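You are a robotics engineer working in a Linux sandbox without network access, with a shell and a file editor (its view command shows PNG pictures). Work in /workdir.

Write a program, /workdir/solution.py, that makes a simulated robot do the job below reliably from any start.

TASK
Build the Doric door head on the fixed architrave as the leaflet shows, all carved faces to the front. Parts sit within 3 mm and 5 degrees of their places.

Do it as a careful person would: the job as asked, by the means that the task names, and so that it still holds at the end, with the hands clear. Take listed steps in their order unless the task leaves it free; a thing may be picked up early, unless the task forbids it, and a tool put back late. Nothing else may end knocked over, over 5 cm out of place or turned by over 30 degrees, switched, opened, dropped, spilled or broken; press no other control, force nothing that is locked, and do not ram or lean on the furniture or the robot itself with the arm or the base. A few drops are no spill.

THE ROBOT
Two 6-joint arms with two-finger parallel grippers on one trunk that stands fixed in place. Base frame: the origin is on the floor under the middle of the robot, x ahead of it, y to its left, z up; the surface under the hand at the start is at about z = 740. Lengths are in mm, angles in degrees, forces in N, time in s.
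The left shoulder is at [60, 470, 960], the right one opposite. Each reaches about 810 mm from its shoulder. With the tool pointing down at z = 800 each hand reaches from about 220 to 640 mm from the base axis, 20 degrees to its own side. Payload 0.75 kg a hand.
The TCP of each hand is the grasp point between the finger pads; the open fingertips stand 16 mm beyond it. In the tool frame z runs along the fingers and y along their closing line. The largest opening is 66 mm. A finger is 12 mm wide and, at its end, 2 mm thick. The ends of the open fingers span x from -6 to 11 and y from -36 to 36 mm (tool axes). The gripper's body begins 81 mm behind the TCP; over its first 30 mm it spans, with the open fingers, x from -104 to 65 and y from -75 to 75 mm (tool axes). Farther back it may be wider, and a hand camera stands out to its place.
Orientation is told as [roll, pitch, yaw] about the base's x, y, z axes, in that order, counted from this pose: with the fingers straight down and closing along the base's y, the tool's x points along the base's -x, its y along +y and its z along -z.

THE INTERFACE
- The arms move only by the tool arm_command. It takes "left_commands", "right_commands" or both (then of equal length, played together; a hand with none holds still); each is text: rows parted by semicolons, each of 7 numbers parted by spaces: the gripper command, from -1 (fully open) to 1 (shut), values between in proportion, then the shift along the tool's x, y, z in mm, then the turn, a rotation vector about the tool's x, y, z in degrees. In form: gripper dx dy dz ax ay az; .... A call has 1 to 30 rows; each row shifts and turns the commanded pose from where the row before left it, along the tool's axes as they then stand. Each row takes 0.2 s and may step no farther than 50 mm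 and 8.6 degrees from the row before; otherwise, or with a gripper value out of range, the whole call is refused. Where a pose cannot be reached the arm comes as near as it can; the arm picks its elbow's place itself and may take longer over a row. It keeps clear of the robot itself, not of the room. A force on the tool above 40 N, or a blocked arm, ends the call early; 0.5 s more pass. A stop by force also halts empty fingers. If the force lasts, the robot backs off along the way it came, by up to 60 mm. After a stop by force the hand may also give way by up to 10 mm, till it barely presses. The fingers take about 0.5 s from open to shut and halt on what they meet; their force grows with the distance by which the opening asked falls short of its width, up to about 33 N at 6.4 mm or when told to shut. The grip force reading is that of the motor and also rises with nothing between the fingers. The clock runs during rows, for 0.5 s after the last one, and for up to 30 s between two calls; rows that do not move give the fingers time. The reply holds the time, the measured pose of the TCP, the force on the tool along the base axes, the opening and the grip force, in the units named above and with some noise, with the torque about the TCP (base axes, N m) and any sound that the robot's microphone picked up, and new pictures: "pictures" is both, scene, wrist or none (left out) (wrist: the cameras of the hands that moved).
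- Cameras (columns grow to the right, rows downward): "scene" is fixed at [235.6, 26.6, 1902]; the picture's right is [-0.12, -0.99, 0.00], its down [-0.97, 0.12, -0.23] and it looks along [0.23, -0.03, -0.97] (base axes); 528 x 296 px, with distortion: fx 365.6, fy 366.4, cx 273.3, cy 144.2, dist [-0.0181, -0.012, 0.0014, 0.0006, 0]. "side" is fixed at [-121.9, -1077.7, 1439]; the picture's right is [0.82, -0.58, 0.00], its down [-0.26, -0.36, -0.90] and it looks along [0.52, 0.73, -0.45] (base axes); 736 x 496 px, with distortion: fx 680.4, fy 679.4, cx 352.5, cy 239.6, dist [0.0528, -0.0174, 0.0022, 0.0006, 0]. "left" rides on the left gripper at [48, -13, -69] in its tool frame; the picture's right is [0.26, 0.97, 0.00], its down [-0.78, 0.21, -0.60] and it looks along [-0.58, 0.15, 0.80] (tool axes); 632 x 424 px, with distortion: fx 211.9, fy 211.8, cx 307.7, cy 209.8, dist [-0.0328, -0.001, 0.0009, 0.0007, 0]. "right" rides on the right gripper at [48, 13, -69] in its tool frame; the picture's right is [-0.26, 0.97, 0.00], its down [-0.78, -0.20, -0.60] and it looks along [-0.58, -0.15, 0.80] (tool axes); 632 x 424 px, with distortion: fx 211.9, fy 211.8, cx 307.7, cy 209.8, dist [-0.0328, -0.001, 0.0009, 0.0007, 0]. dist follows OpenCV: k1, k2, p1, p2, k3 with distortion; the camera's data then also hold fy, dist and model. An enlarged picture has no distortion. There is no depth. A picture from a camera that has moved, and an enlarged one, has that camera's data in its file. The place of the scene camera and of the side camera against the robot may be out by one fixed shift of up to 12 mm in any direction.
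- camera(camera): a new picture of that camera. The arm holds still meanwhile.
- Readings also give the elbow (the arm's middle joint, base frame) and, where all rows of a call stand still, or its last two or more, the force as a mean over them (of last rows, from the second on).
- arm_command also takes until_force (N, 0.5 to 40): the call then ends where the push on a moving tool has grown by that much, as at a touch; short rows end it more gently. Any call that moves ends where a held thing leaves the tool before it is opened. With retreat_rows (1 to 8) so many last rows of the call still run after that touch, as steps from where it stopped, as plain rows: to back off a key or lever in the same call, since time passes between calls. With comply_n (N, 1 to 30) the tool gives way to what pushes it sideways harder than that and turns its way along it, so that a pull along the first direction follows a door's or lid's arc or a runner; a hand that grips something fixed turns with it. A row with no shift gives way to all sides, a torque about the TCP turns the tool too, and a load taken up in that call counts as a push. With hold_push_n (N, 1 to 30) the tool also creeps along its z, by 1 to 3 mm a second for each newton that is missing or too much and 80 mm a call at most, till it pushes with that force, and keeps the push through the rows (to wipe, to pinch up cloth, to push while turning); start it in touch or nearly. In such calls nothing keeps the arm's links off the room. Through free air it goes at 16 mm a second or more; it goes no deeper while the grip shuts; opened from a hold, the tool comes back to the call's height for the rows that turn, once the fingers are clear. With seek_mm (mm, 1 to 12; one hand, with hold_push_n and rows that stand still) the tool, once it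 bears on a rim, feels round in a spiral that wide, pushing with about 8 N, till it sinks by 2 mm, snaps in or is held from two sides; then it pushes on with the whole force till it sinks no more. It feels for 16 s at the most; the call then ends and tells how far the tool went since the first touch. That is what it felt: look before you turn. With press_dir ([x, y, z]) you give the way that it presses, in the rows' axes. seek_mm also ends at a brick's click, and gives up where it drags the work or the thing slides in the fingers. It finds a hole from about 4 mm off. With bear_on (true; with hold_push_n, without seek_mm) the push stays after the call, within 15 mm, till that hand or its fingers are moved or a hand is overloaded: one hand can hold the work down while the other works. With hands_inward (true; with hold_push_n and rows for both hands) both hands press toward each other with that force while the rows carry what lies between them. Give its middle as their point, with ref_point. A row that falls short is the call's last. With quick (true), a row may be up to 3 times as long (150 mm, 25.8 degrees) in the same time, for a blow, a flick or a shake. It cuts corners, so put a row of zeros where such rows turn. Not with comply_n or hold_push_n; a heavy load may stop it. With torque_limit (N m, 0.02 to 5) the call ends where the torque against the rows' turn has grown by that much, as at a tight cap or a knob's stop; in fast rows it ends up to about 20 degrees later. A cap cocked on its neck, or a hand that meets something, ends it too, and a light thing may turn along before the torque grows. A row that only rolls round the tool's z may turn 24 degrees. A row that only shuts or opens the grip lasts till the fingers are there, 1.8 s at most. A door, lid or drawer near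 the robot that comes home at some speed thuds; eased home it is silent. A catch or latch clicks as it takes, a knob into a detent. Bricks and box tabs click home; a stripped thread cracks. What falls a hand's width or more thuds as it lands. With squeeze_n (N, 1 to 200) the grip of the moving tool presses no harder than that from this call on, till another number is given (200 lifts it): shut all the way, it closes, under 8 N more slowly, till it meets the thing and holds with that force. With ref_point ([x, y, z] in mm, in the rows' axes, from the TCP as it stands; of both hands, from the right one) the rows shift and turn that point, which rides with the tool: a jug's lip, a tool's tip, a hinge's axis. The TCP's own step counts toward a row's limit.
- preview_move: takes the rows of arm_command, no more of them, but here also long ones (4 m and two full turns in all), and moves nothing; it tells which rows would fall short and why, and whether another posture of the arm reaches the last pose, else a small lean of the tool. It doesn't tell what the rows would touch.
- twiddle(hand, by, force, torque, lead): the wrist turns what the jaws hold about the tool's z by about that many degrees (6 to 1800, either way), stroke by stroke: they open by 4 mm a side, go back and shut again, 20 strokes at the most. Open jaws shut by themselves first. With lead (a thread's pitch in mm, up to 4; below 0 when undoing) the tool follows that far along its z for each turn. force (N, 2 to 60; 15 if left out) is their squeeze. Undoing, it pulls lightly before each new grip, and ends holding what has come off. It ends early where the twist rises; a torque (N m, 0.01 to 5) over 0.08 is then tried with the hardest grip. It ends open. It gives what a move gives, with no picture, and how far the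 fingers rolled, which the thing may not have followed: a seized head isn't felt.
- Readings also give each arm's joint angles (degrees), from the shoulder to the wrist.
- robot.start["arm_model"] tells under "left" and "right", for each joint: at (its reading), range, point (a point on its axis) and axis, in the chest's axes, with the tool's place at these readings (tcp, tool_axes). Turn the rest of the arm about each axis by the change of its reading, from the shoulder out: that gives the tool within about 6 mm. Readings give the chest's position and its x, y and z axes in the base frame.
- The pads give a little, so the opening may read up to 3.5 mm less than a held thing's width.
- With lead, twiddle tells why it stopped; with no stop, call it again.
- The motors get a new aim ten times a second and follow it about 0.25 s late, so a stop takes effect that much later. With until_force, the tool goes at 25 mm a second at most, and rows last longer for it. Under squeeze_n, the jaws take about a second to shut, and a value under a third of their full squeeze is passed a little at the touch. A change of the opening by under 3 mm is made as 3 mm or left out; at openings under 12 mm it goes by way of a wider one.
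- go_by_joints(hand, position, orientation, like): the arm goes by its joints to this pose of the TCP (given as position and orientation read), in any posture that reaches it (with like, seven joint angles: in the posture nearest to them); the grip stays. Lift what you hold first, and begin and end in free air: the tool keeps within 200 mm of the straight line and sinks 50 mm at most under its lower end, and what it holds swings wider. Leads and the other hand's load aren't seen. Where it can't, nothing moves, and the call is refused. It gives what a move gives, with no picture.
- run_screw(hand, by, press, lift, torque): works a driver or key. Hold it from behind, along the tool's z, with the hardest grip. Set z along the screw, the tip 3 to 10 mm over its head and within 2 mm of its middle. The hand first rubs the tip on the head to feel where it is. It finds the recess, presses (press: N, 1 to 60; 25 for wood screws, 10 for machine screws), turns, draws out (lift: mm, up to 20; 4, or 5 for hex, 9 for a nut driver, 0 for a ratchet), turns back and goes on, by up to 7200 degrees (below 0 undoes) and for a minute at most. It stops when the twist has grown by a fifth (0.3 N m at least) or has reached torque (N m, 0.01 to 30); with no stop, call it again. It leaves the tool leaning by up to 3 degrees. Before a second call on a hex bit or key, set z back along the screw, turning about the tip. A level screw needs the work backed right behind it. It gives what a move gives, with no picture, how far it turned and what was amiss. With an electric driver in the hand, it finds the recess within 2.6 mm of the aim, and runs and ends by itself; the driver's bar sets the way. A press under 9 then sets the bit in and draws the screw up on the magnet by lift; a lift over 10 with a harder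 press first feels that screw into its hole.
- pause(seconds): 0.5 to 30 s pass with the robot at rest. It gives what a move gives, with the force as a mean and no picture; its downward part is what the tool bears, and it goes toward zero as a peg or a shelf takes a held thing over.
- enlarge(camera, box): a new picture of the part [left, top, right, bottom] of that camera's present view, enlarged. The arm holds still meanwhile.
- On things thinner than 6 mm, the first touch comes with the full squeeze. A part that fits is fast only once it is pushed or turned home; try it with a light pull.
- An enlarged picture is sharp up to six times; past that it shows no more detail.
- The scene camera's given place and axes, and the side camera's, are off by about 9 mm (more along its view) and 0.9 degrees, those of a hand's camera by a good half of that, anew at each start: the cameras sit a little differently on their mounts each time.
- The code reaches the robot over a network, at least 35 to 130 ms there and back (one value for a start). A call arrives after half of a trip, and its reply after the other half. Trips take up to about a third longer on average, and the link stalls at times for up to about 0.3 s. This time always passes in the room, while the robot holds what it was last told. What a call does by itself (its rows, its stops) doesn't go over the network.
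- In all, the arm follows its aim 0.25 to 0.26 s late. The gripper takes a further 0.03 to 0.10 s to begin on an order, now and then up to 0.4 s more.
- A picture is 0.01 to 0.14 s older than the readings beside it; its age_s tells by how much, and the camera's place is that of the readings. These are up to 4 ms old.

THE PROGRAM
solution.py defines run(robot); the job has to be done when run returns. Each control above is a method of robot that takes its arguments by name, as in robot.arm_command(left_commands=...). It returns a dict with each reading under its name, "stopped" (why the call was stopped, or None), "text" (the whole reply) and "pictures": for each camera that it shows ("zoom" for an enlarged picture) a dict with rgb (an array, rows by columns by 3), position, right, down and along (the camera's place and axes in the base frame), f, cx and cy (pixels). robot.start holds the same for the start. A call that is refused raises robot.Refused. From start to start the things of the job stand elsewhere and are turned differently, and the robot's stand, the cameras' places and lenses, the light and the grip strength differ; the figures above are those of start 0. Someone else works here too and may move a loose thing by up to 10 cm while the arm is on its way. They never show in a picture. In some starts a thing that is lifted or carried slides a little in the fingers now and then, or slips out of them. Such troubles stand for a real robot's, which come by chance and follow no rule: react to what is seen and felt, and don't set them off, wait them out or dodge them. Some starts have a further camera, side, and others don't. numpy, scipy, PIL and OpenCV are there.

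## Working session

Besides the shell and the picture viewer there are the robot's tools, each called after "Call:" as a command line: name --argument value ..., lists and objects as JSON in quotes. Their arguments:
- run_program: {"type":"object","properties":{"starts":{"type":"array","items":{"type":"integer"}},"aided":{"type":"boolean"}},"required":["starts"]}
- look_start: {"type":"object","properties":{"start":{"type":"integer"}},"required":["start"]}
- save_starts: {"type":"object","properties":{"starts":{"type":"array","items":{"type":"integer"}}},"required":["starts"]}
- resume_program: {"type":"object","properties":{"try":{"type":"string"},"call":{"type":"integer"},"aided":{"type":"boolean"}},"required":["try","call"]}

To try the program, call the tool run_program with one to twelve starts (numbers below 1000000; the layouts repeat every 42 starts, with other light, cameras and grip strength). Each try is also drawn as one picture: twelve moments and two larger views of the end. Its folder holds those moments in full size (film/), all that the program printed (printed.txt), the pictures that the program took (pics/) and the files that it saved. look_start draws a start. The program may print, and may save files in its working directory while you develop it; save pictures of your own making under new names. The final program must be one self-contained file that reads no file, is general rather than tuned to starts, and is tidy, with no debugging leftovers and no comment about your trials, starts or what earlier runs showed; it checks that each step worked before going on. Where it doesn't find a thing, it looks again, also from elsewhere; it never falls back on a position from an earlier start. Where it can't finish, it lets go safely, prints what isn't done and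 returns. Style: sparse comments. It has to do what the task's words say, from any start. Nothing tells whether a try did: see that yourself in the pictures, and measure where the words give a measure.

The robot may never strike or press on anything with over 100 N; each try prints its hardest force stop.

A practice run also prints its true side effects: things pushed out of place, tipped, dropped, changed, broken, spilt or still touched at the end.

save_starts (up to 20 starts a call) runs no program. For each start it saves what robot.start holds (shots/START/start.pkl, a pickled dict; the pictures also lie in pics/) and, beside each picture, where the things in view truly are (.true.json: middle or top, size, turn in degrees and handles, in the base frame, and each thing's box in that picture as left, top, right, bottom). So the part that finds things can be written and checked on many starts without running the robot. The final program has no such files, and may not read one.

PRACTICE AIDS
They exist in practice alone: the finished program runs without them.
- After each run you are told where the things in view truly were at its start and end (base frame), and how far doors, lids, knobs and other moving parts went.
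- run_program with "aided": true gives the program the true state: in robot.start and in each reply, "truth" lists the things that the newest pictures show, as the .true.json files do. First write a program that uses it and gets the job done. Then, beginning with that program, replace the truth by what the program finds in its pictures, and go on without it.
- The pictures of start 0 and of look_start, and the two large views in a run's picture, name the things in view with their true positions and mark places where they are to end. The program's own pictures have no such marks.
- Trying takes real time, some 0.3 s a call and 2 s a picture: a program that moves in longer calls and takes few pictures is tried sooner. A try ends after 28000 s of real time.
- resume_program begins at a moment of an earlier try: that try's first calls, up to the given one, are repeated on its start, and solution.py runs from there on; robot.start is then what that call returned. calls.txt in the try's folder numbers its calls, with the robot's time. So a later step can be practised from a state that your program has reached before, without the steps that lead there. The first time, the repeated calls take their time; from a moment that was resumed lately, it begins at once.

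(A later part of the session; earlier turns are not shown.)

View /workdir/runs/031_start20/film.png

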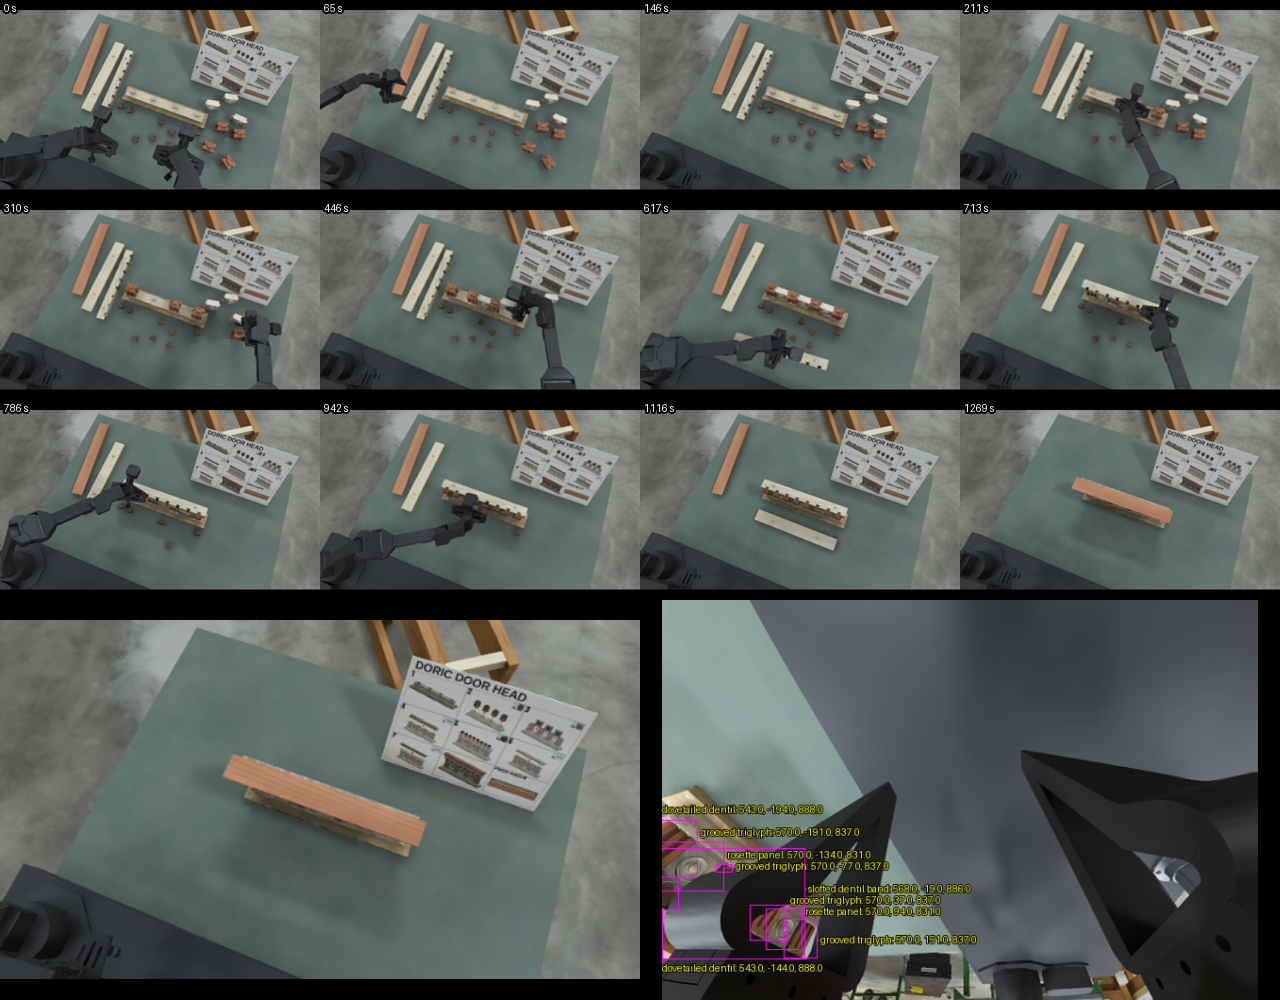

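View /workdir/runs/031_start21/film.png

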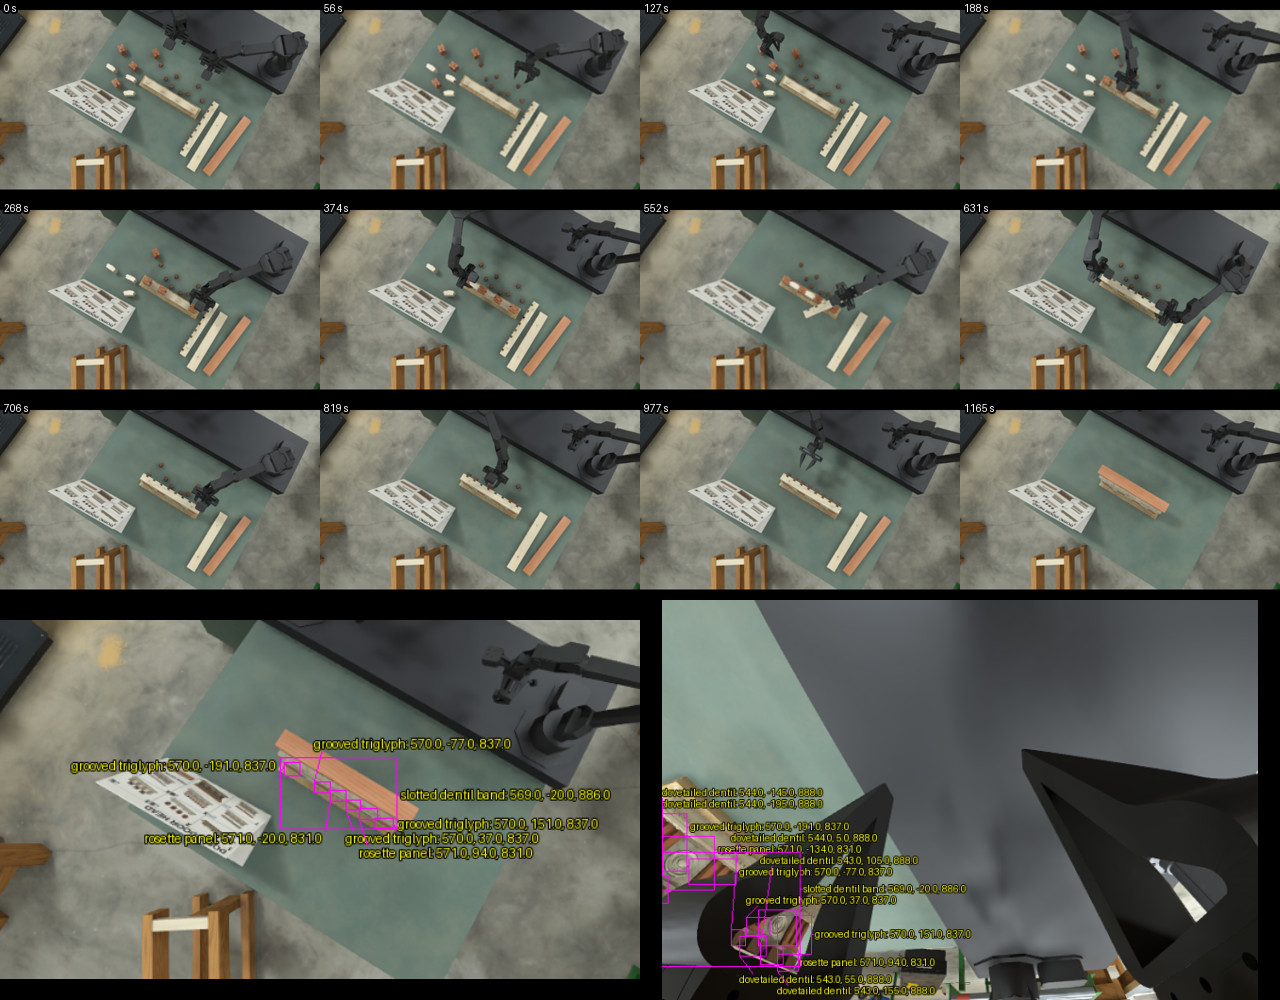

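```bash
cd /workdir; cat src/header.txt src/geometry.py src/shapes.py
```

```text
"""Builds the Doric door head.

The parts are found in the scene camera's pictures. Each hand's camera is fitted to models of the parts, which
calibrates that arm, measures how a part sits in the fingers, steers it into its seat and checks it there.
"""
from collections import Counter
from itertools import product

import cv2
import numpy as np
from scipy.spatial import ConvexHull, cKDTree

RAD = np.pi / 180
DOWN = np.diag([-1.0, 1.0, -1.0])
UP = np.array([0.0, 0.0, 1.0])
TABLE_Z = 740.0


# ---------------------------------------------------------------- poses (4 x 4, mm and degrees)

def vec(*a):
    return np.array(a, float)


def norm(v, axis=-1):
    return np.linalg.norm(v, axis=axis)


def unit(v):
    return v / norm(v)[..., None]


def rot(v):
    return cv2.Rodrigues(np.asarray(v, float) * RAD)[0]


def rotvec(R):
    v = vec(R[2, 1] - R[1, 2], R[0, 2] - R[2, 0], R[1, 0] - R[0, 1]) / 2
    sin, cos = norm(v), (np.trace(R) - 1) / 2
    if cos < -0.999:
        return cv2.Rodrigues(np.ascontiguousarray(R))[0].ravel() / RAD
    return v * np.arctan2(sin, cos) / RAD / max(sin, 1e-12)


def rx(deg):
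    return rot((deg, 0, 0))


def ry(deg):
    return rot((0, deg, 0))


def rz(deg):
    return rot((0, 0, deg))


def pose(R=None, p=(0, 0, 0)):
    T = np.eye(4)
    if R is not None:
        T[:3, :3] = R
    T[:3, 3] = p
    return T


def at(x=0.0, y=0.0, z=0.0):
    return pose(None, (x, y, z))


def inv(T):
    return pose(T[:3, :3].T, -T[:3, :3].T @ T[:3, 3])


def apply(T, P):
    if T.ndim > 2:
        return P @ T[:, :3, :3].transpose(0, 2, 1) + T[:, None, :3, 3]
    return P @ T[:3, :3].T + T[:3, 3]


def raised(T, by):
    return at(z=by) @ T


def apart(A, B):
    return norm(A[:3, 3] - B[:3, 3]), norm(rotvec(A[:3, :3].T @ B[:3, :3]))


def blend(A, B, s):
    return pose(A[:3, :3] @ rot(s * rotvec(A[:3, :3].T @ B[:3, :3])), (1 - s) * A[:3, 3] + s * B[:3, 3])


def nudge(T, d, about):
    """T shifted by d[:3] and turned by d[3:] about a point."""
    R = rot(d[3:])
    return pose(R @ T[:3, :3], about + R @ (T[:3, 3] - about) + d[:3])


def offset(T, T0, about):
    """The nudge that takes T0 to T."""
    D = T @ inv(T0)
    return np.r_[apply(D, about) - about, rotvec(D[:3, :3])]


def spread(mm, deg):
    return np.diag(np.r_[np.broadcast_to(mm, 3), np.broadcast_to(deg, 3)] ** 2.0)


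class Chain:
    """An arm's joints: azimuth, shoulder, elbow, forearm roll, wrist pitch, wrist roll."""
    UPPER, FORE, HAND, CRANK = 305.94, 300.0, 199.7, 11.31
    LOW = vec(-115, -90, 24, -150, 14, -165)
    HIGH = vec(115, 66, 160, 150, 118, 165)
    FLANGE = np.array([[0, 0, 1.0], [0, 1, 0], [-1, 0, 0]])

    def __init__(self, shoulder):
        self.shoulder = shoulder

    def frames(self, q):
        R1 = rz(q[0])
        elbow = self.shoulder + R1 @ ry(q[1] + self.CRANK)[:, 2] * self.UPPER
        R3 = R1 @ ry(q[1] + q[2] - 90)
        wrist = elbow + R3[:, 0] * self.FORE
        R4 = R3 @ rx(q[3])
        R5 = R4 @ ry(q[4])
        T = pose(R5 @ rx(q[5]) @ self.FLANGE, wrist + R5[:, 0] * self.HAND)
        axes = np.array([UP, R1[:, 1], R1[:, 1], R3[:, 0], R4[:, 1], R5[:, 0]])
        return T, np.array([self.shoulder, self.shoulder, elbow, wrist, wrist, wrist]), axes

    def tool(self, q):
        return self.frames(q)[0]

    def jacobian(self, q, about):
        _, points, axes = self.frames(q)
        return np.vstack([np.cross(axes, about - points).T * RAD, axes.T])

    def joints(self, T):
        """The angles for one tool pose or for an array of them; out of reach, the arm is straight."""
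        x, y, z = np.moveaxis(T[..., :3, 3] - T[..., :3, 2] * self.HAND - self.shoulder, -1, 0)
        azimuth = np.arctan2(y, x)
        bend = np.arccos(np.clip((x * x + y * y + z * z - self.UPPER ** 2 - self.FORE ** 2) / (2 * self.UPPER * self.FORE), -1, 1))
        lean = np.arctan2(np.hypot(x, y), z) - np.arctan2(self.FORE * np.sin(bend), self.UPPER + self.FORE * np.cos(bend))
        out = np.stack([np.cos(azimuth), np.sin(azimuth), 0 * x], -1)
        along = out * np.sin(lean + bend)[..., None] + UP * np.cos(lean + bend)[..., None]
        across = np.cross(UP, out)
        M = np.stack([along, across, np.cross(along, across)], -2) @ T[..., :3, :3] @ self.FLANGE.T
        return np.stack([azimuth, lean - self.CRANK * RAD, bend + self.CRANK * RAD, np.arctan2(M[..., 1, 0], -M[..., 2, 0]),
                         np.arccos(np.clip(M[..., 0, 0], -1, 1)), np.arctan2(M[..., 0, 1], M[..., 0, 2])], -1) / RAD

    def allows(self, q, slack=0.0):
        return ((q > self.LOW - slack) & (q < self.HIGH + slack)).all(-1)
from geometry import *


# ---------------------------------------------------------------- part models (x across, front towards -y, z up)

TABLE, CREAM, TAN, BRICK, WALNUT, PAPER, ROBOT, UNKNOWN = range(8)
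REDNESS = vec(0.0, 0.18, 0.28, 0.5, 0.41, 0.15, 0.0, 0.0)


def inset(poly, by):
    d = unit(np.roll(poly, -1, 0) - poly)
    n = np.c_[-d[:, 1], d[:, 0]]
    n *= np.sign((n * (poly.mean(0) - poly)).sum())
    m = np.roll(n, 1, 0)
    return poly + by * (n + m) / (1 + (n * m).sum(1))[:, None]


def prism(poly, z0, z1, top=0.0, foot=0.0):
    poly = np.array(poly, float)
    rings = [(poly, z0 + foot), (poly, z1 - top)] + [(inset(poly, c), z) for c, z in ((foot, z0), (top, z1)) if c]
    return np.vstack([np.c_[ring, np.full(len(ring), z)] for ring, z in rings])


def box(x0, x1, y0, y1, z0, z1, top=0.0, foot=0.0):
    return prism([(x0, y0), (x1, y0), (x1, y1), (x0, y1)], z0, z1, top, foot)


def block(x0, x1, y0, y1, z0, z1, bevel=0.8):
    middle, half = vec(x0 + x1, y0 + y1, z0 + z1) / 2, vec(x1 - x0, y1 - y0, z1 - z0) / 2
    return np.array([middle + signs * (half - bevel + bevel * e) for signs in product((-1, 1), repeat=3) for e in np.eye(3)])


def circle(x, y, r, n=12):
    a = np.arange(n) * 2 * np.pi / n
    return np.c_[x + r * np.cos(a), y + r * np.sin(a)]


def hull2(points):
    return cv2.convexHull(np.round(points).astype('i4'))


class Shape:
    """A union of convex pieces, with points along its creases."""

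    def __init__(self, *groups, edges=True):
        self.pieces = [np.array(v, float) for _, pieces in groups for v in pieces]
        self.stuff = [stuff for stuff, pieces in groups for _ in pieces]
        hulls = [ConvexHull(v) for v in self.pieces]
        self.planes = [h.equations[np.unique(h.equations.round(4), axis=0, return_index=True)[1]].astype('f4')
                       for h in hulls]
        self.corners = np.vstack(self.pieces)
        self.lo, self.hi = self.corners.min(0), self.corners.max(0)
        self.middle = (self.lo + self.hi) / 2
        if edges:
            self.trace(hulls)

    def depth(self, P):
        return np.min([(P @ p[:, :3].T + p[:, 3]).max(-1) for p in self.planes], 0)

    def trace(self, hulls):
        rows = []
        for h in hulls:
            for f, k in product(range(len(h.simplices)), range(3)):
                n1, n2 = h.equations[f, :3], h.equations[h.neighbors[f, k], :3]
                if h.neighbors[f, k] > f and n1 @ n2 < 0.9999:
                    a, b = h.points[np.delete(h.simplices[f], k)]
                    length = norm(b - a)
                    s = np.arange(int(length / (0.6 if length < 100 else 1.5)) + 1)
                    rows.append(np.c_[a + np.outer((s + 0.5) / len(s), b - a),
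                                      np.tile([*unit(b - a), *n1, *n2, length / len(s)], (len(s), 1)),
                                      (s * 0.618034 + 0.37 * len(rows)) % 1])
        e = np.vstack(rows)
        u, v = e[:, 6:9], np.cross(e[:, 3:6], e[:, 6:9])
        solid = sum((self.depth(e[:, :3] + 0.1 * (np.cos(w) * u + np.sin(w) * v)) < 0).astype(int)
                    for w in (np.arange(24) + 0.5) * np.pi / 12)
        # gentle creases and those of a chamfer that faces down show only on the outline
        smooth = ((u * e[:, 9:12]).sum(1) > 0.82) | (np.abs(e[:, [8, 11]] + 0.7) < 0.05).any(1)
        keep = np.where(smooth, solid <= 12, (np.abs(solid - 12) > 2) & (solid < 23))
        self.P, self.tangent, self.face1, self.face2 = np.split(e[keep, :12], 4, 1)
        self.share, self.lot, self.smooth = e[keep, 12], e[keep, 13], smooth[keep]

    def cast(self, origin, rays, reach, stuff):
        """Shortens `reach` along each ray to its first hit, noting what was hit."""
        with np.errstate(divide='ignore', invalid='ignore'):
            a, b = (self.lo - origin) / rays, (self.hi - origin) / rays
            near, far = np.minimum(a, b).max(1), np.maximum(a, b).min(1)
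            some = np.flatnonzero((near <= far) & (far > 0) & (near < reach))
            if not len(some):
                return
            d, best, what = rays[some].astype('f4').T, reach[some], stuff[some]
            for p, m in zip(self.planes, self.stuff):
                slope = p[:, :3] @ d
                t = -(p[:, :3] @ origin + p[:, 3] + 0.02).astype('f4')[:, None] / slope
                near = np.where(slope < 0, t, -1e9).max(0)
                hit = (near < np.where(slope >= 0, t, 1e9).min(0)) & (near > 0) & (near < best)
                best[hit], what[hit] = near[hit], m
            reach[some], stuff[some] = best, what


FRIEZE_Z, FRIEZE_H, BAND_H, SLOT_Z, CORONA_H = 58.0, 66.0, 36.0, 13.0, 17.7
BAND_Y, CORONA_Y, CROWN_Y = -1.3, -12.45, -14.55
TENONS = (-171.0, -57.0, 57.0, 171.0)
SLOTS = tuple(50.0 * (i - 3.5) for i in range(8))


def tenon(x, z):
    return box(x - 12, x + 12, -6, 6, z, z + 12, 1.5)


def pins(x, y, z):
    return [prism(circle(s * x, y, 4), z, z + 9, 1.5) for s in (-1, 1)]


def architrave():
    regulae = [box(x - 26, x + 26, -23, -20, 48.8, 51.3) for x in TENONS]
    return Shape((TAN, [box(-225, 225, -40.3, 40, 0, 17.5, 0.6)] + [tenon(x, FRIEZE_Z) for x in TENONS]),
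                 (CREAM, [box(-199, 199, -20, 20, 17.5, 51.3), box(-204, 204, -25.3, 20, 51.3, FRIEZE_Z, 0.6)] + regulae))


def triglyph():
    h = FRIEZE_H
    bars = [prism([(a, -15.9), (a + 4.1, -20), (b - 4.1, -20), (b, -15.9)], 0, 56)
            for a, b in ((-26, -8.7), (-8.7, 8.7), (8.7, 26))]
    return Shape((BRICK, [box(-26, 26, 4.25, 20, 0, h), box(-19.65, 19.65, -4.25, 4.25, 0, h),
                          box(-26, 26, -15.9, -4.25, 0, h), box(-26, 26, -20, -15.9, 56, h), tenon(0, h)] + bars))


def panel():
    rosette = np.vstack([np.insert(circle(0, 32.5, r, 20), 1, y, 1) for r, y in ((22.4, -11), (19.8, -15.9))])
    tongues = [box(a, b, -3.95, 3.95, 0, 65, 0.8, 0.8) for a, b in ((-36.9, -29), (29, 36.9))]
    return Shape((CREAM, [box(-30.55, 30.55, -11, 17.1, 0, 65, 0.8, 0.8), rosette] + tongues))


def band():
    pieces = [box(-204.8, 204.8, -11, 21, 0, BAND_H), box(-204.8, 204.8, -21, -11, 0, SLOT_Z)]
    for a, b in zip((None,) + SLOTS, SLOTS + (None,)):
        left = [(-204.8, -11), (-204.8, -21)] if a is None else [(a + 9.05, -11), (a + 5.9, -21)]
        right = [(204.8, -21), (204.8, -11)] if b is None else [(b - 5.9, -21), (b - 9.05, -11)]
        pieces.append(prism(left + right, SLOT_Z, BAND_H))
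    return Shape((CREAM, pieces), (TAN, pins(150, 3, BAND_H)))


def dentil():
    tail = prism([(-5.15, -1.5), (5.15, -1.5), (8.55, 9.8), (-8.55, 9.8)], 0, 23, 1.2, 1.2)
    return Shape((WALNUT, [box(-14.1, 14.1, -17.9, 0, 0, 23, 0.8, 0.8), tail]))


def corona():
    return Shape((CREAM, [block(-212.8, 212.8, -29, 29, 0, CORONA_H)]), (TAN, pins(120, -4, CORONA_H)))


def crown():
    rings = [np.array([(x, y, z) for x in (e - 226.5, 226.5 - e) for y in (e - 28.9, 28.9)])
             for z, e in ((0, 14), (4.5, 13.5), (8.5, 10.7), (12, 7), (15.5, 3.3), (19, 0.7), (22, 0), (26, 0))]
    return Shape((BRICK, [np.vstack(rings[:2]), np.vstack(rings[1:3]), np.vstack(rings[2:])]))


def leaflet():
    strips = [[(x, 19.1 * k + t - 95, 31.75 * k) for x in (-210, 210) for k in (i, i + 1) for t in (0, 4)] for i in range(8)]
    return Shape((PAPER, strips + [box(-210, 210, -95, 95, 0, 3)]))


SHAPES = {make.__name__: make() for make in (architrave, triglyph, panel, band, dentil, corona, crown, leaflet)}

RESTS = [np.eye(3), rx(90), rx(-90), rx(180), ry(90), ry(-90)]


class Body:
    def __init__(self, kind, T=None, shape=None):
        self.kind, self.T, self.shape = kind, T, shape or SHAPES[kind]
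        self.seat, self.facing, self.doubtful = None, 0.0, False

    @property
    def middle(self):
        return apply(self.T, self.shape.middle)

    @property
    def perched(self):
        return apply(self.T, self.shape.corners)[:, 2].min() > TABLE_Z + 10

    @property
    def lie(self):
        return max(RESTS, key=lambda R: R[2] @ self.T[2, :3])

    def moved(self, T):
        return Body(self.kind, T, self.shape)


def cast(bodies, origin, rays):
    reach, stuff = np.full(len(rays), 5000.0), np.full(len(rays), UNKNOWN)
    down = rays[:, 2] < -0.05
    t = (TABLE_Z - origin[2]) / rays[down, 2]
    x, y, _ = (origin + rays[down] * t[:, None]).T
    reach[down] = t + 40
    stuff[down] = np.where((x > 200) & (x < 950) & (np.abs(y) < 570), TABLE, UNKNOWN)
    for b in bodies:
        R = b.T[:3, :3]
        b.shape.cast((origin - b.T[:3, 3]) @ R, rays @ R, reach, stuff)
    return reach, stuff


def finger(s):
    blade = [(x, s * y, z) for x in (-5, 11) for y, z in ((-1, 18), (4, 18))]
    waist = [(x, s * y, -31) for x in (-26, 22) for y in (2, 20)]
    root = [(x, s * y, z) for x in (-30, 31) for y in (4, 29) for z in (-40, -56)]
    slide = box(-20, 22, min(4 * s, 29 * s), max(4 * s, 29 * s), -75, -50)
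    return Shape((ROBOT, [blade + waist, waist + root, slide]), edges=False)


FINGERS = {s: finger(s) for s in (-1, 1)}


def fingers(tool, opening):
    return [Body('finger', tool @ at(y=s * opening / 2), shape) for s, shape in FINGERS.items()]
Body.__getstate__ = lambda b: {k: v for k, v in b.__dict__.items() if k != 'shape'}  #D
```

```bash
cd /workdir; cat src/vision.py src/arms.py src/notes.py
```

```text
from shapes import *


# ---------------------------------------------------------------- fitting the models to edges in pictures

def sample(image, where):
    where = where.astype('f4')
    return cv2.remap(image, where[..., 0], where[..., 1], cv2.INTER_LINEAR, borderMode=cv2.BORDER_REPLICATE)


def camera_pose(data):
    u, _, v = np.linalg.svd(np.array([data['right'], data['down'], data['along']]).T)
    return pose(u @ v, data['position'])


class Picture:
    def __init__(self, data):
        self.rgb, self.given = data['rgb'], camera_pose(data)
        self.size = np.array(self.rgb.shape[1::-1])
        self.f, self.c = vec(data['f'], data.get('fy', data['f'])), vec(data['cx'], data['cy'])
        self.dist = np.zeros(5) if data.get('dist') is None else np.array(data['dist'], float)
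        self.tone = cv2.GaussianBlur(np.sqrt(self.rgb.astype('f4') + 6), (0, 0), 0.8)
        self.gx, self.gy = (cv2.Scharr(self.tone, -1, a, b, scale=1 / 32) for a, b in ((1, 0), (0, 1)))
        self.red = 2 * np.log(self.tone[..., 0] / self.tone[..., 1])
        self.grain = max(0.025, float(np.median(norm(self.gx[::3, ::3]))))

    def project(self, Q):
        x, y = (Q[:, :2] / np.maximum(Q[:, 2:], 1.0)).T
        k1, k2, p1, p2, k3 = self.dist
        r = np.minimum(x * x + y * y, 1.3 * norm(self.c / self.f) ** 2)
        g = 1 + r * (k1 + r * (k2 + r * k3))
        return np.c_[x * g + 2 * p1 * x * y + p2 * (r + 2 * x * x), y * g + p1 * (r + 2 * y * y) + 2 * p2 * x * y] * self.f + self.c

    def rays(self, uv):
        flat = cv2.undistortPoints(((uv - self.c) / self.f).reshape(-1, 1, 2), np.eye(3), self.dist)[:, 0]
        return unit(np.c_[flat, np.ones(len(flat))])

    def inside(self, uv, border=3):
        return ((uv > border) & (uv < self.size - 1 - border)).all(1)


class Outline:
    """The edge points of some bodies that a picture should show."""

    def __init__(self, pic, C, bodies, others, spacing=4.0, most=400):
        self.pic, eye, parts = pic, C[:3, 3], []
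        for k, b in enumerate(bodies):
            s, M = b.shape, inv(C) @ b.T
            Q = apply(M, s.P)
            uv = pic.project(Q)
            step = norm(pic.project(Q + s.tangent @ M[:3, :3].T) - uv)
            view = s.P - inv(M)[:3, 3]
            rim = (view * s.face1).sum(1) * (view * s.face2).sum(1) < 0
            ok = (Q[:, 2] > 8) & pic.inside(uv) & (rim | ~s.smooth) & (step * Q[:, 2] > 0.15 * pic.f[0])
            share = step * s.share
            i = np.flatnonzero(ok & (s.lot < share / max(spacing, share[ok].sum() / (2.5 * most))))
            parts.append((np.full(len(i), k), s.P[i], s.tangent[i], apply(b.T, s.P[i]), s.tangent[i] @ b.T[:3, :3].T, rim[i]))
        who, P, tangent, X, t, rim = (np.concatenate(c) for c in zip(*parts))
        rays, everything, distance = unit(X - eye), list(bodies) + list(others), norm(X - eye)
        i = np.flatnonzero(cast(everything, eye, rays)[0] > distance - 0.4)
        aside = unit(np.cross(t[i], rays[i])) / pic.f[0]
        if len(i) > 8:
            # of edges that fall together in the picture, one counts
            near, j = cKDTree(rays[i]).query(rays[i], 8)
            rank = distance[i] - 1000 * rim[i]
            covered = (np.abs((rays[i][j] * aside[:, None]).sum(2)) * pic.f[0] ** 2 < 1.5) & (near * pic.f[0] < 3 * spacing)
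            covered &= (np.abs((aside[j] * aside[:, None]).sum(2)) * pic.f[0] ** 2 > 0.97) & (rank[j] < rank[:, None])
            single = ~(covered & (norm(np.cross(X[i][j] - X[i, None], t[i, None])) > 0.3)).any(1)
            i, aside = i[single], aside[single]
        sides = cast(everything, eye, np.vstack([rays[i] - 2.5 * aside, rays[i] + 2.5 * aside]))[1].reshape(2, -1)
        clear = (sides != ROBOT).all(0)
        i, sides = i[clear], sides[:, clear]
        self.who, self.P, self.tangent = who[i], P[i], tangent[i]
        self.known, self.step = (sides != UNKNOWN).all(0), REDNESS[sides[1]] - REDNESS[sides[0]]
        self.place(C, bodies)

    def place(self, C, bodies):
        T = (inv(C) @ np.array([b.T for b in bodies]))[self.who]
        self.Q = np.einsum('nij,nj->ni', T[:, :3, :3], self.P) + T[:, :3, 3]
        self.uv = self.pic.project(self.Q)
        t = self.pic.project(self.Q + 0.1 * np.einsum('nij,nj->ni', T[:, :3, :3], self.tangent)) - self.uv
        self.normal = np.c_[t[:, 1], -t[:, 0]] / (norm(t)[:, None] + 1e-12)

    def search(self, reach):
        """The best few picture edges across each point, and how well they suit it."""
        pic, n = self.pic, self.normal
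        s = np.arange(-reach - 2, reach + 3)
        line = self.uv[:, None] + s[None, :, None] * n[:, None]
        t = 1.5 * np.c_[-n[:, 1], n[:, 0]][:, None]
        gx, gy = (sum(sample(g, line + k * t) for k in (-1, 0, 1)) / 3 for g in (pic.gx, pic.gy))
        nx, ny = n[:, 0, None, None], n[:, 1, None, None]
        across, along, red = norm(gx * nx + gy * ny), norm(gy * nx - gx * ny), sample(pic.red, line)
        a, m, b = across[:, 1:-3], across[:, 2:-2], across[:, 3:-1]
        peak = (m >= a) & (m > b) & (m > 2 * along[:, 2:-2]) & (m > 2 * pic.grain)
        miss = (red[:, 4:] - red[:, :-4] - self.step[:, None]) / (0.11 + 0.3 * np.abs(self.step[:, None]))
        suits = np.where(self.known[:, None], 0.15 + 0.85 * np.exp(-0.5 * miss ** 2), 0.6)
        worth = peak * suits * m / (m + 5 * pic.grain)
        where = s[2:-2] + peak * 0.5 * (a - b) / np.minimum(a - 2 * m + b, -1e-9)
        top = np.argsort(-worth, 1)[:, :4]
        self.worth = np.take_along_axis(worth, top, 1)
        self.found = self.uv[:, None] + np.take_along_axis(where, top, 1)[..., None] * n[:, None]
        # parallel model edges close by compete for the same picture edge
        j = cKDTree(self.uv).query(self.uv, list(range(1, min(len(n), 12) + 1)))[1]
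        to = self.uv[j] - self.uv[:, None]
        off = (to * n[:, None]).sum(2)
        beside = (np.abs((n[j] * n[:, None]).sum(2)) > 0.985) & (norm(to) < 20)
        self.rivals = np.c_[np.where(beside & (off < -0.5), off, -99).max(1), np.where(beside & (off > 0.5), off, 99).min(1)]

    def match(self, sigma):
        """Each point's distance to its edge and that match's weight."""
        d = ((self.found - self.uv[:, None]) * self.normal[:, None]).sum(2)
        near = np.exp(-0.5 * (d / sigma) ** 2)
        rivals = np.exp(-0.5 * ((d[..., None] - self.rivals[:, None]) / sigma) ** 2).sum(2)
        p = self.worth * near
        own = p * near / (near + rivals + 1e-12)
        self.fit = p.max(1)
        return (own * d).sum(1) / (own.sum(1) + 1e-9), own.sum(1) / (p.sum(1) + 0.15)

    def pull(self):
        """Pixels along the normal per mm of motion, in the camera's axes."""
        n = self.normal * self.pic.f / self.Q[:, 2:]
        return np.c_[n, -(n * self.Q[:, :2]).sum(1) / self.Q[:, 2]]


class Fit:
    """Fits a camera's pose and those of some bodies to pictures taken from one place.

    `camera` and the values of `priors` are an expected pose and its covariance; bodies without one stay put.
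    """

    def __init__(self, pics, C, camera, bodies, priors, others=(), sigmas=(2.5, 1.6, 1.0, 0.8), most=400):
        self.C, self.bodies = C, [b.moved(b.T) for b in bodies]
        for turn, sigma in enumerate(sigmas):
            if turn in (0, len(sigmas) // 2):
                self.outlines = [Outline(p, self.C, self.bodies, others, 4.0, most) for p in pics]
                self.outlines = [o for o in self.outlines if len(o.who)]
            for o in self.outlines:
                o.search(int(2.5 * sigma + 2))
            for _ in range(4):
                self.improve(sigma, camera, [priors.get(b) for b in bodies])
        count, hits = np.zeros(len(bodies)), np.zeros(len(bodies))
        for o in self.outlines:
            o.match(0.9)
            count += np.bincount(o.who, minlength=len(bodies))
            hits += np.bincount(o.who, o.fit, len(bodies))
        self.score, self.support = hits.sum() / max(count.sum(), 1), hits.sum() - 0.2 * count.sum()
        self.T, self.count = {b: c.T for b, c in zip(bodies, self.bodies)}, dict(zip(bodies, count))
        self.scores = dict(zip(bodies, hits / np.maximum(count, 1)))

    def improve(self, sigma, camera, priors):
        free = [k for k, prior in enumerate(priors) if prior]
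        poses = [self.C] + [self.bodies[k].T for k in free]
        middles = np.array([b.middle for b in self.bodies])
        pivots = [self.C[:3, 3]] + [middles[k] for k in free]
        H, g = np.zeros((6 * len(poses),) * 2), np.zeros(6 * len(poses))
        for o in self.outlines:
            d, w = o.match(sigma)
            pull, X = o.pull() @ self.C[:3, :3].T, apply(self.C, o.Q)
            own = np.c_[pull, np.cross(X - middles[o.who], pull) * RAD]
            J = np.hstack([-np.c_[pull, np.cross(X - pivots[0], pull) * RAD]] + [own * (o.who == k)[:, None] for k in free])
            w = w / (2 * max(sigma, 1.0)) ** 2
            H += J.T @ (J * w[:, None])
            g += J.T @ (w * d)
        for i, (expected, cov) in enumerate([camera or (self.C, 1e-12 * np.eye(6))] + [priors[k] for k in free]):
            block, W = slice(6 * i, 6 * i + 6), np.linalg.inv(cov)
            H[block, block] += W
            g[block] -= W @ offset(poses[i], expected, pivots[i])
        self.cov = np.linalg.inv(H)
        poses = [nudge(T, d, about) for T, d, about in zip(poses, 1.2 * (self.cov @ g).reshape(-1, 6), pivots)]
        self.C = poses[0]
        for k, T in zip(free, poses[1:]):
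            self.bodies[k].T = T
        for o in self.outlines:
            o.place(self.C, self.bodies)


def edge_maps(pic, blur, small):
    """Per edge direction: how much of an edge, and of a step in redness, lies near each pixel."""
    xx, xy, yy = ((a * b).sum(2) for a, b in ((pic.gx, pic.gx), (pic.gx, pic.gy), (pic.gy, pic.gy)))
    red_x, red_y = (cv2.Sobel(pic.red, -1, a, b, scale=1 / 8) for a, b in ((1, 0), (0, 1)))
    maps = []
    for w in np.arange(8, dtype='f4') * np.float32(np.pi / 8):
        c, s = np.cos(w), np.sin(w)
        power = np.maximum(c * c * xx + 2 * c * s * xy + s * s * yy, 0)
        facing = np.square(np.square(power / (xx + yy + 1e-9)))
        both = np.dstack([facing * power / (power + (6 * pic.grain) ** 2), facing * (c * red_x + s * red_y)])
        both = cv2.resize(both, None, fx=1 / small, fy=1 / small, interpolation=cv2.INTER_AREA)
        edge, step = cv2.split(cv2.GaussianBlur(both, (0, 0), blur / small) * blur)
        maps.append(np.dstack([edge - cv2.blur(edge, (int(8 * blur / small) | 1,) * 2), np.clip(2.5 * step, -0.6, 0.6)]))
    return np.array(maps)


def rough_poses(pic, C, bodies, others, reach, rolls, backs, blur=3.0, keep=4):
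    """Camera poses, panned by up to `reach` pixels, from which the bodies would look as pictured."""
    o = Outline(pic, C, bodies, others, 5.0, 120)
    if len(o.who) < 12:
        return []
    small = 2
    maps = edge_maps(pic, blur, small)
    some = np.random.default_rng(0).permutation(len(o.who))[:450]
    angle = np.round(np.arctan2(o.normal[some, 1], o.normal[some, 0]) / np.pi * 8).astype(int) % 16
    step = (o.step * o.known)[some] * np.where(angle < 8, 1, -1)
    Q, uv = o.Q[some], o.uv[some]
    z = unit(np.median(Q, 0))
    x = unit(np.cross([0, 1, 0], z))
    axes = np.array([x, np.cross(z, x), z])
    slopes = [(pic.project(Q @ rot(0.1 * a).T) - uv) * 10 for a in axes] + [pic.project(Q + z) - uv]
    g = np.arange(-int(reach / blur), int(reach / blur) + 1) * blur / pic.f[0] / RAD
    pans = np.array([p for p in product(g, g) if np.hypot(*p) <= 1.05 * g[-1]])
    panned = (pans[:, :1, None] * slopes[0] + pans[:, 1:, None] * slopes[1]).astype('f4') / small
    h, w = maps.shape[1:3]
    found = []
    for roll, back in product(rolls, backs):
        u, v = (panned + ((uv + roll * slopes[2] + back * slopes[3] + 0.5) / small).astype('f4')).astype('i4').transpose(2, 0, 1)
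        seen = (u >= 0) & (u < w) & (v >= 0) & (v < h)
        got = maps.reshape(-1, 2)[np.where(seen, (angle % 8 * h + v) * w + u, 0)]
        score = ((got[..., 0] + 3 * got[..., 1] * step) * seen).mean(1)
        found += [(score[i], *pans[i], roll, back) for i in np.argsort(-score)[:40]]
    best = []
    for f in np.array(sorted(found, reverse=True)):
        if len(best) < keep and all(norm(f[1:3] - other[1:3]) * RAD * pic.f[0] > 2.2 * blur for other in best):
            best.append(f)
    return [C @ inv(pose(rot(f[1:4] @ axes), f[4] * z)) for f in best]
from vision import *
from notes import *


# ---------------------------------------------------------------- the arms: calibration and control

PAD = vec(2, 0, 8)


class Setback(Exception):
    """A step didn't work; the state has to be looked at afresh."""


class Arm:
    """One arm. Its true tool pose is base * chain(readings + offsets), learnt from what its camera sees."""
    OPEN = 66.0
    FRICTION = vec(0.13, 0.84, 0.32, 0.18, 0.12, 0.11)
    # joint offsets, camera mount, base, and joint errors that hold only near one posture
    DOUBT = np.r_[1.2, 1.2, 1.2, 2, 2, 2.5, [5] * 3, [0.5] * 3, 16, 16, 2, 0.3, 0.3, 1, 0.05, 0.08, 0.1, 0.12, 0.12, 0.12]

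    def __init__(self, name, start):
        self.name, self.side = name, 1 if name == 'left' else -1
        self.chain = Chain(vec(*start['arm_model'][name]['point'][1]) + np.round(start['chest position']))
        self.x, self.cov = np.zeros(24), np.diag(self.DOUBT ** 2)
        self.opening, self.known_aim, self.parked, self.calibrated = self.OPEN, False, False, False
        self.held = self.hold = self.release = None
        self.q = self.aim = None
        self.read(start)
        self.lens = inv(self.chain.tool(self.q)) @ camera_pose(start['pictures'][name])
        self.aim, self.bias, self.heading = self.q.copy(), np.zeros(6), np.zeros(6)

    def read(self, reply):
        roll, pitch, yaw = reply[self.name + '_orientation']
        q = self.chain.joints(pose(rz(yaw) @ ry(pitch) @ rx(roll) @ DOWN, reply[self.name + '_position']))
        if self.q is not None:
            self.forget(np.exp(-(np.abs(q - self.q).max() / 25) ** 2))
        self.q, self.gap, self.angles = q, reply[self.name + '_finger_gap'], reply[self.name + '_joint angles']

    def forget(self, keep):
        scale = np.r_[np.ones(18), np.full(6, keep)]
        self.x, self.cov = self.x * scale, self.cov * np.outer(scale, scale) + np.diag((1 - scale ** 2) * self.DOUBT ** 2)

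    def base(self):
        return nudge(np.eye(4), self.x[12:18], self.chain.shoulder)

    def tool(self, q=None):
        return self.base() @ self.chain.tool((self.q if q is None else q) + self.x[:6] + self.x[18:])

    def joints(self, T):
        return self.chain.joints(inv(self.base()) @ T) - self.x[:6] - self.x[18:]

    def mount(self):
        return nudge(self.lens, self.x[6:12], self.lens[:3, 3])

    def expect(self, q):
        """The camera's pose at these readings, its covariance and its slope against the calibration."""
        T = self.tool(q)
        C = T @ self.mount()
        J = self.chain.jacobian(q + self.x[:6], apply(inv(self.base()), C[:3, 3]))
        base = np.eye(6)
        base[:3, 3:] = np.cross(np.eye(3), C[:3, 3] - self.chain.shoulder).T * RAD
        H = np.hstack([J, np.kron(np.eye(2), T[:3, :3]), base, J])
        return C, H @ self.cov @ H.T + spread(0.15, 0.05), H

    def learn(self, q, seen, seen_cov):
        C, S, H = self.expect(q)
        gain = self.cov @ H.T @ np.linalg.inv(S)
        change = gain @ offset(seen, C, C[:3, 3])
        self.x = self.x + change
        self.cov = self.cov - gain @ (S - seen_cov) @ gain.T + np.diag((0.04 * change) ** 2 + (0.002 * self.DOUBT) ** 2)

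    def sag(self, q):
        _, points, _ = self.chain.frames(q)
        elbow, wrist = norm((points[2:4] - points[0])[:, :2])
        return vec(0, -0.0013 * elbow - 0.0018 * wrist, -0.0017 * (wrist - elbow), 0, 0, 0)

    def lead(self, path):
        """The aims that draw the joints along a path against their friction."""
        aims, last = [], self.q.copy()
        for q in path:
            moves = np.abs(q - last) > 0.02
            self.heading = np.where(moves, np.sign(q - last), self.heading)
            last = np.where(moves, q, last)
            aims.append(q + self.bias + self.sag(q) + self.heading * self.FRICTION)
        return aims

    def note_lag(self, share):
        """Whatever a joint trails its aim by, beyond its sag and friction, is put down to bias."""
        self.bias = self.bias + share * (self.aim - self.q - self.sag(self.q) - self.heading * self.FRICTION - self.bias)

    def correction(self, error, about, weights):
        """Joint changes for a small error; joints that would have to turn round are left out where they can be."""
        J, e = weights @ self.chain.jacobian(self.q, about), weights @ error
        best = (e @ e, np.zeros(6))
        for used in product((0, 1), repeat=6):
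            A = J * used
            d = np.linalg.solve(A.T @ A + 0.3 * np.eye(6), A.T @ e)
            slop = (0.03 + 0.15 * self.FRICTION * (d * self.heading < 0)) * norm(A, 0)
            cost = norm(A @ d - e) ** 2 + slop @ slop
            if cost < best[0]:
                best = (cost, d)
        return best[1]

    def rows(self, aims):
        rows, T = [], self.chain.tool(self.aim)
        for aim in aims:
            step = inv(T) @ self.chain.tool(aim)
            T = T @ step
            rows.append(' '.join('%.4f' % v for v in (1 - 2 * self.opening / self.OPEN, *step[:3, 3], *rotvec(step[:3, :3]))))
        return ';'.join(rows)


class Arms:
    def __init__(self, robot):
        self.robot = robot
        self.both = [Arm(name, robot.start) for name in ('left', 'right')]

    def read(self, reply):
        for arm in self.both:
            arm.read(reply)
            if arm.held:
                arm.held.T = arm.tool() @ arm.hold
        return reply

    def take_aim(self, arm):
        """Makes the robot's commanded pose a known one again; for free air only."""
        if not arm.known_aim:
            aim = arm.q + arm.sag(arm.q)
            T = arm.chain.tool(aim)
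            R = T[:3, :3] @ DOWN
            turns = vec(np.arctan2(R[2, 1], R[2, 2]), -np.arcsin(R[2, 0]), np.arctan2(R[1, 0], R[0, 0])) / RAD
            try:
                self.read(self.robot.go_by_joints(hand=arm.name, position=T[:3, 3].tolist(), orientation=turns.tolist(),
                                                  like=list(arm.angles)))
            except self.robot.Refused:
                return
            arm.aim, arm.bias, arm.heading, arm.known_aim = aim, np.zeros(6), np.zeros(6), True

    def send(self, aims, rest=1, **options):
        """Plays equally long lists of joint aims, cut into rows that the robot takes."""
        paths = {arm: [arm.aim] for arm in aims}
        for step in zip(*aims.values()):
            n = 1
            for (arm, path), aim in zip(paths.items(), step):
                mm, deg = apart(arm.chain.tool(path[-1]), arm.chain.tool(aim))
                n = max(n, int(max(mm / 44, deg / 7.8, np.abs(aim - path[-1]).max() / 12)) + 1)
            for path, aim in zip(paths.values(), step):
                path += list(np.linspace(path[-1], aim, n + 1)[1:])
        paths = {arm: path[1:] + path[-1:] * rest for arm, path in paths.items()}
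        for i in range(0, max(map(len, paths.values())), 30):
            rows = {arm.name + '_commands': arm.rows(path[i:i + 30]) for arm, path in paths.items()}
            reply = self.read(self.robot.arm_command(**rows, **options))
            for arm, path in paths.items():
                arm.aim = path[i:i + 30][-1]
            if reply['stopped']:
                for arm in paths:
                    arm.aim, arm.bias, arm.known_aim = arm.q + arm.sag(arm.q), np.zeros(6), False
                raise Setback('a move was stopped: %s' % reply['stopped'])
            if any(arm.held and arm.gap < 12 for arm in paths):
                raise Setback('a part has slipped out')

    def follow(self, paths, rest=1, learn=1.0):
        self.send({arm: arm.lead(path) for arm, path in paths.items()}, rest)
        for arm in paths:
            arm.note_lag(learn)

    def glide(self, goals, step=12.0, **options):
        """Moves the tools along straight lines."""
        n = max(int(max(mm / step, deg / 6)) + 1 for mm, deg in (apart(arm.tool(), T) for arm, T in goals.items()))
        self.follow({arm: [arm.joints(blend(arm.tool(), T, (i + 1) / n)) for i in range(n)] for arm, T in goals.items()}, **options)

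    def settle(self, goals, slack, turn, axes=None, points=None, tries=4):
        """Brings the tools to their goals within `slack` mm along the axes.

        Tells by how many times that it missed; infinite if something is in the way.
        """
        for attempt in range(tries + 1):
            paths, worst = {}, 0
            for arm, T in goals.items():
                weights = np.kron(np.eye(2), (T[:3, :3] if axes is None else axes).T) / np.r_[slack, [turn] * 3][:, None]
                about = apply(arm.tool(), points[arm] if points else PAD)
                error = offset(T, arm.tool(), about)
                note('   settle', arm.name[0], error, np.abs(weights @ error).max())  #D
                if attempt and norm(error[:3]) > 8:
                    return np.inf
                worst = max(worst, np.abs(weights @ error).max())
                if np.abs(weights @ error).max() > 1:
                    paths[arm] = [arm.q + 0.85 * arm.correction(error, about, weights)]
            if not paths or attempt == tries:
                return worst
            self.follow(paths)

    def grip(self, openings, wait=2):
        for arm, mm in openings.items():
            arm.opening = float(np.clip(mm, 0, arm.OPEN))
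        self.send({arm: [arm.aim] for arm in openings}, wait)
import numpy as np,time
np.set_printoptions(suppress=True,precision=1,linewidth=200)
LOG={}
def note(*a):
    if 'f' in LOG: print(*[round(float(x),2) if isinstance(x,(float,np.floating)) else x for x in a],file=LOG['f'],flush=True)
def keep(*a,**k):
    if 'keep' in LOG: LOG['keep'](*a,**k)
```

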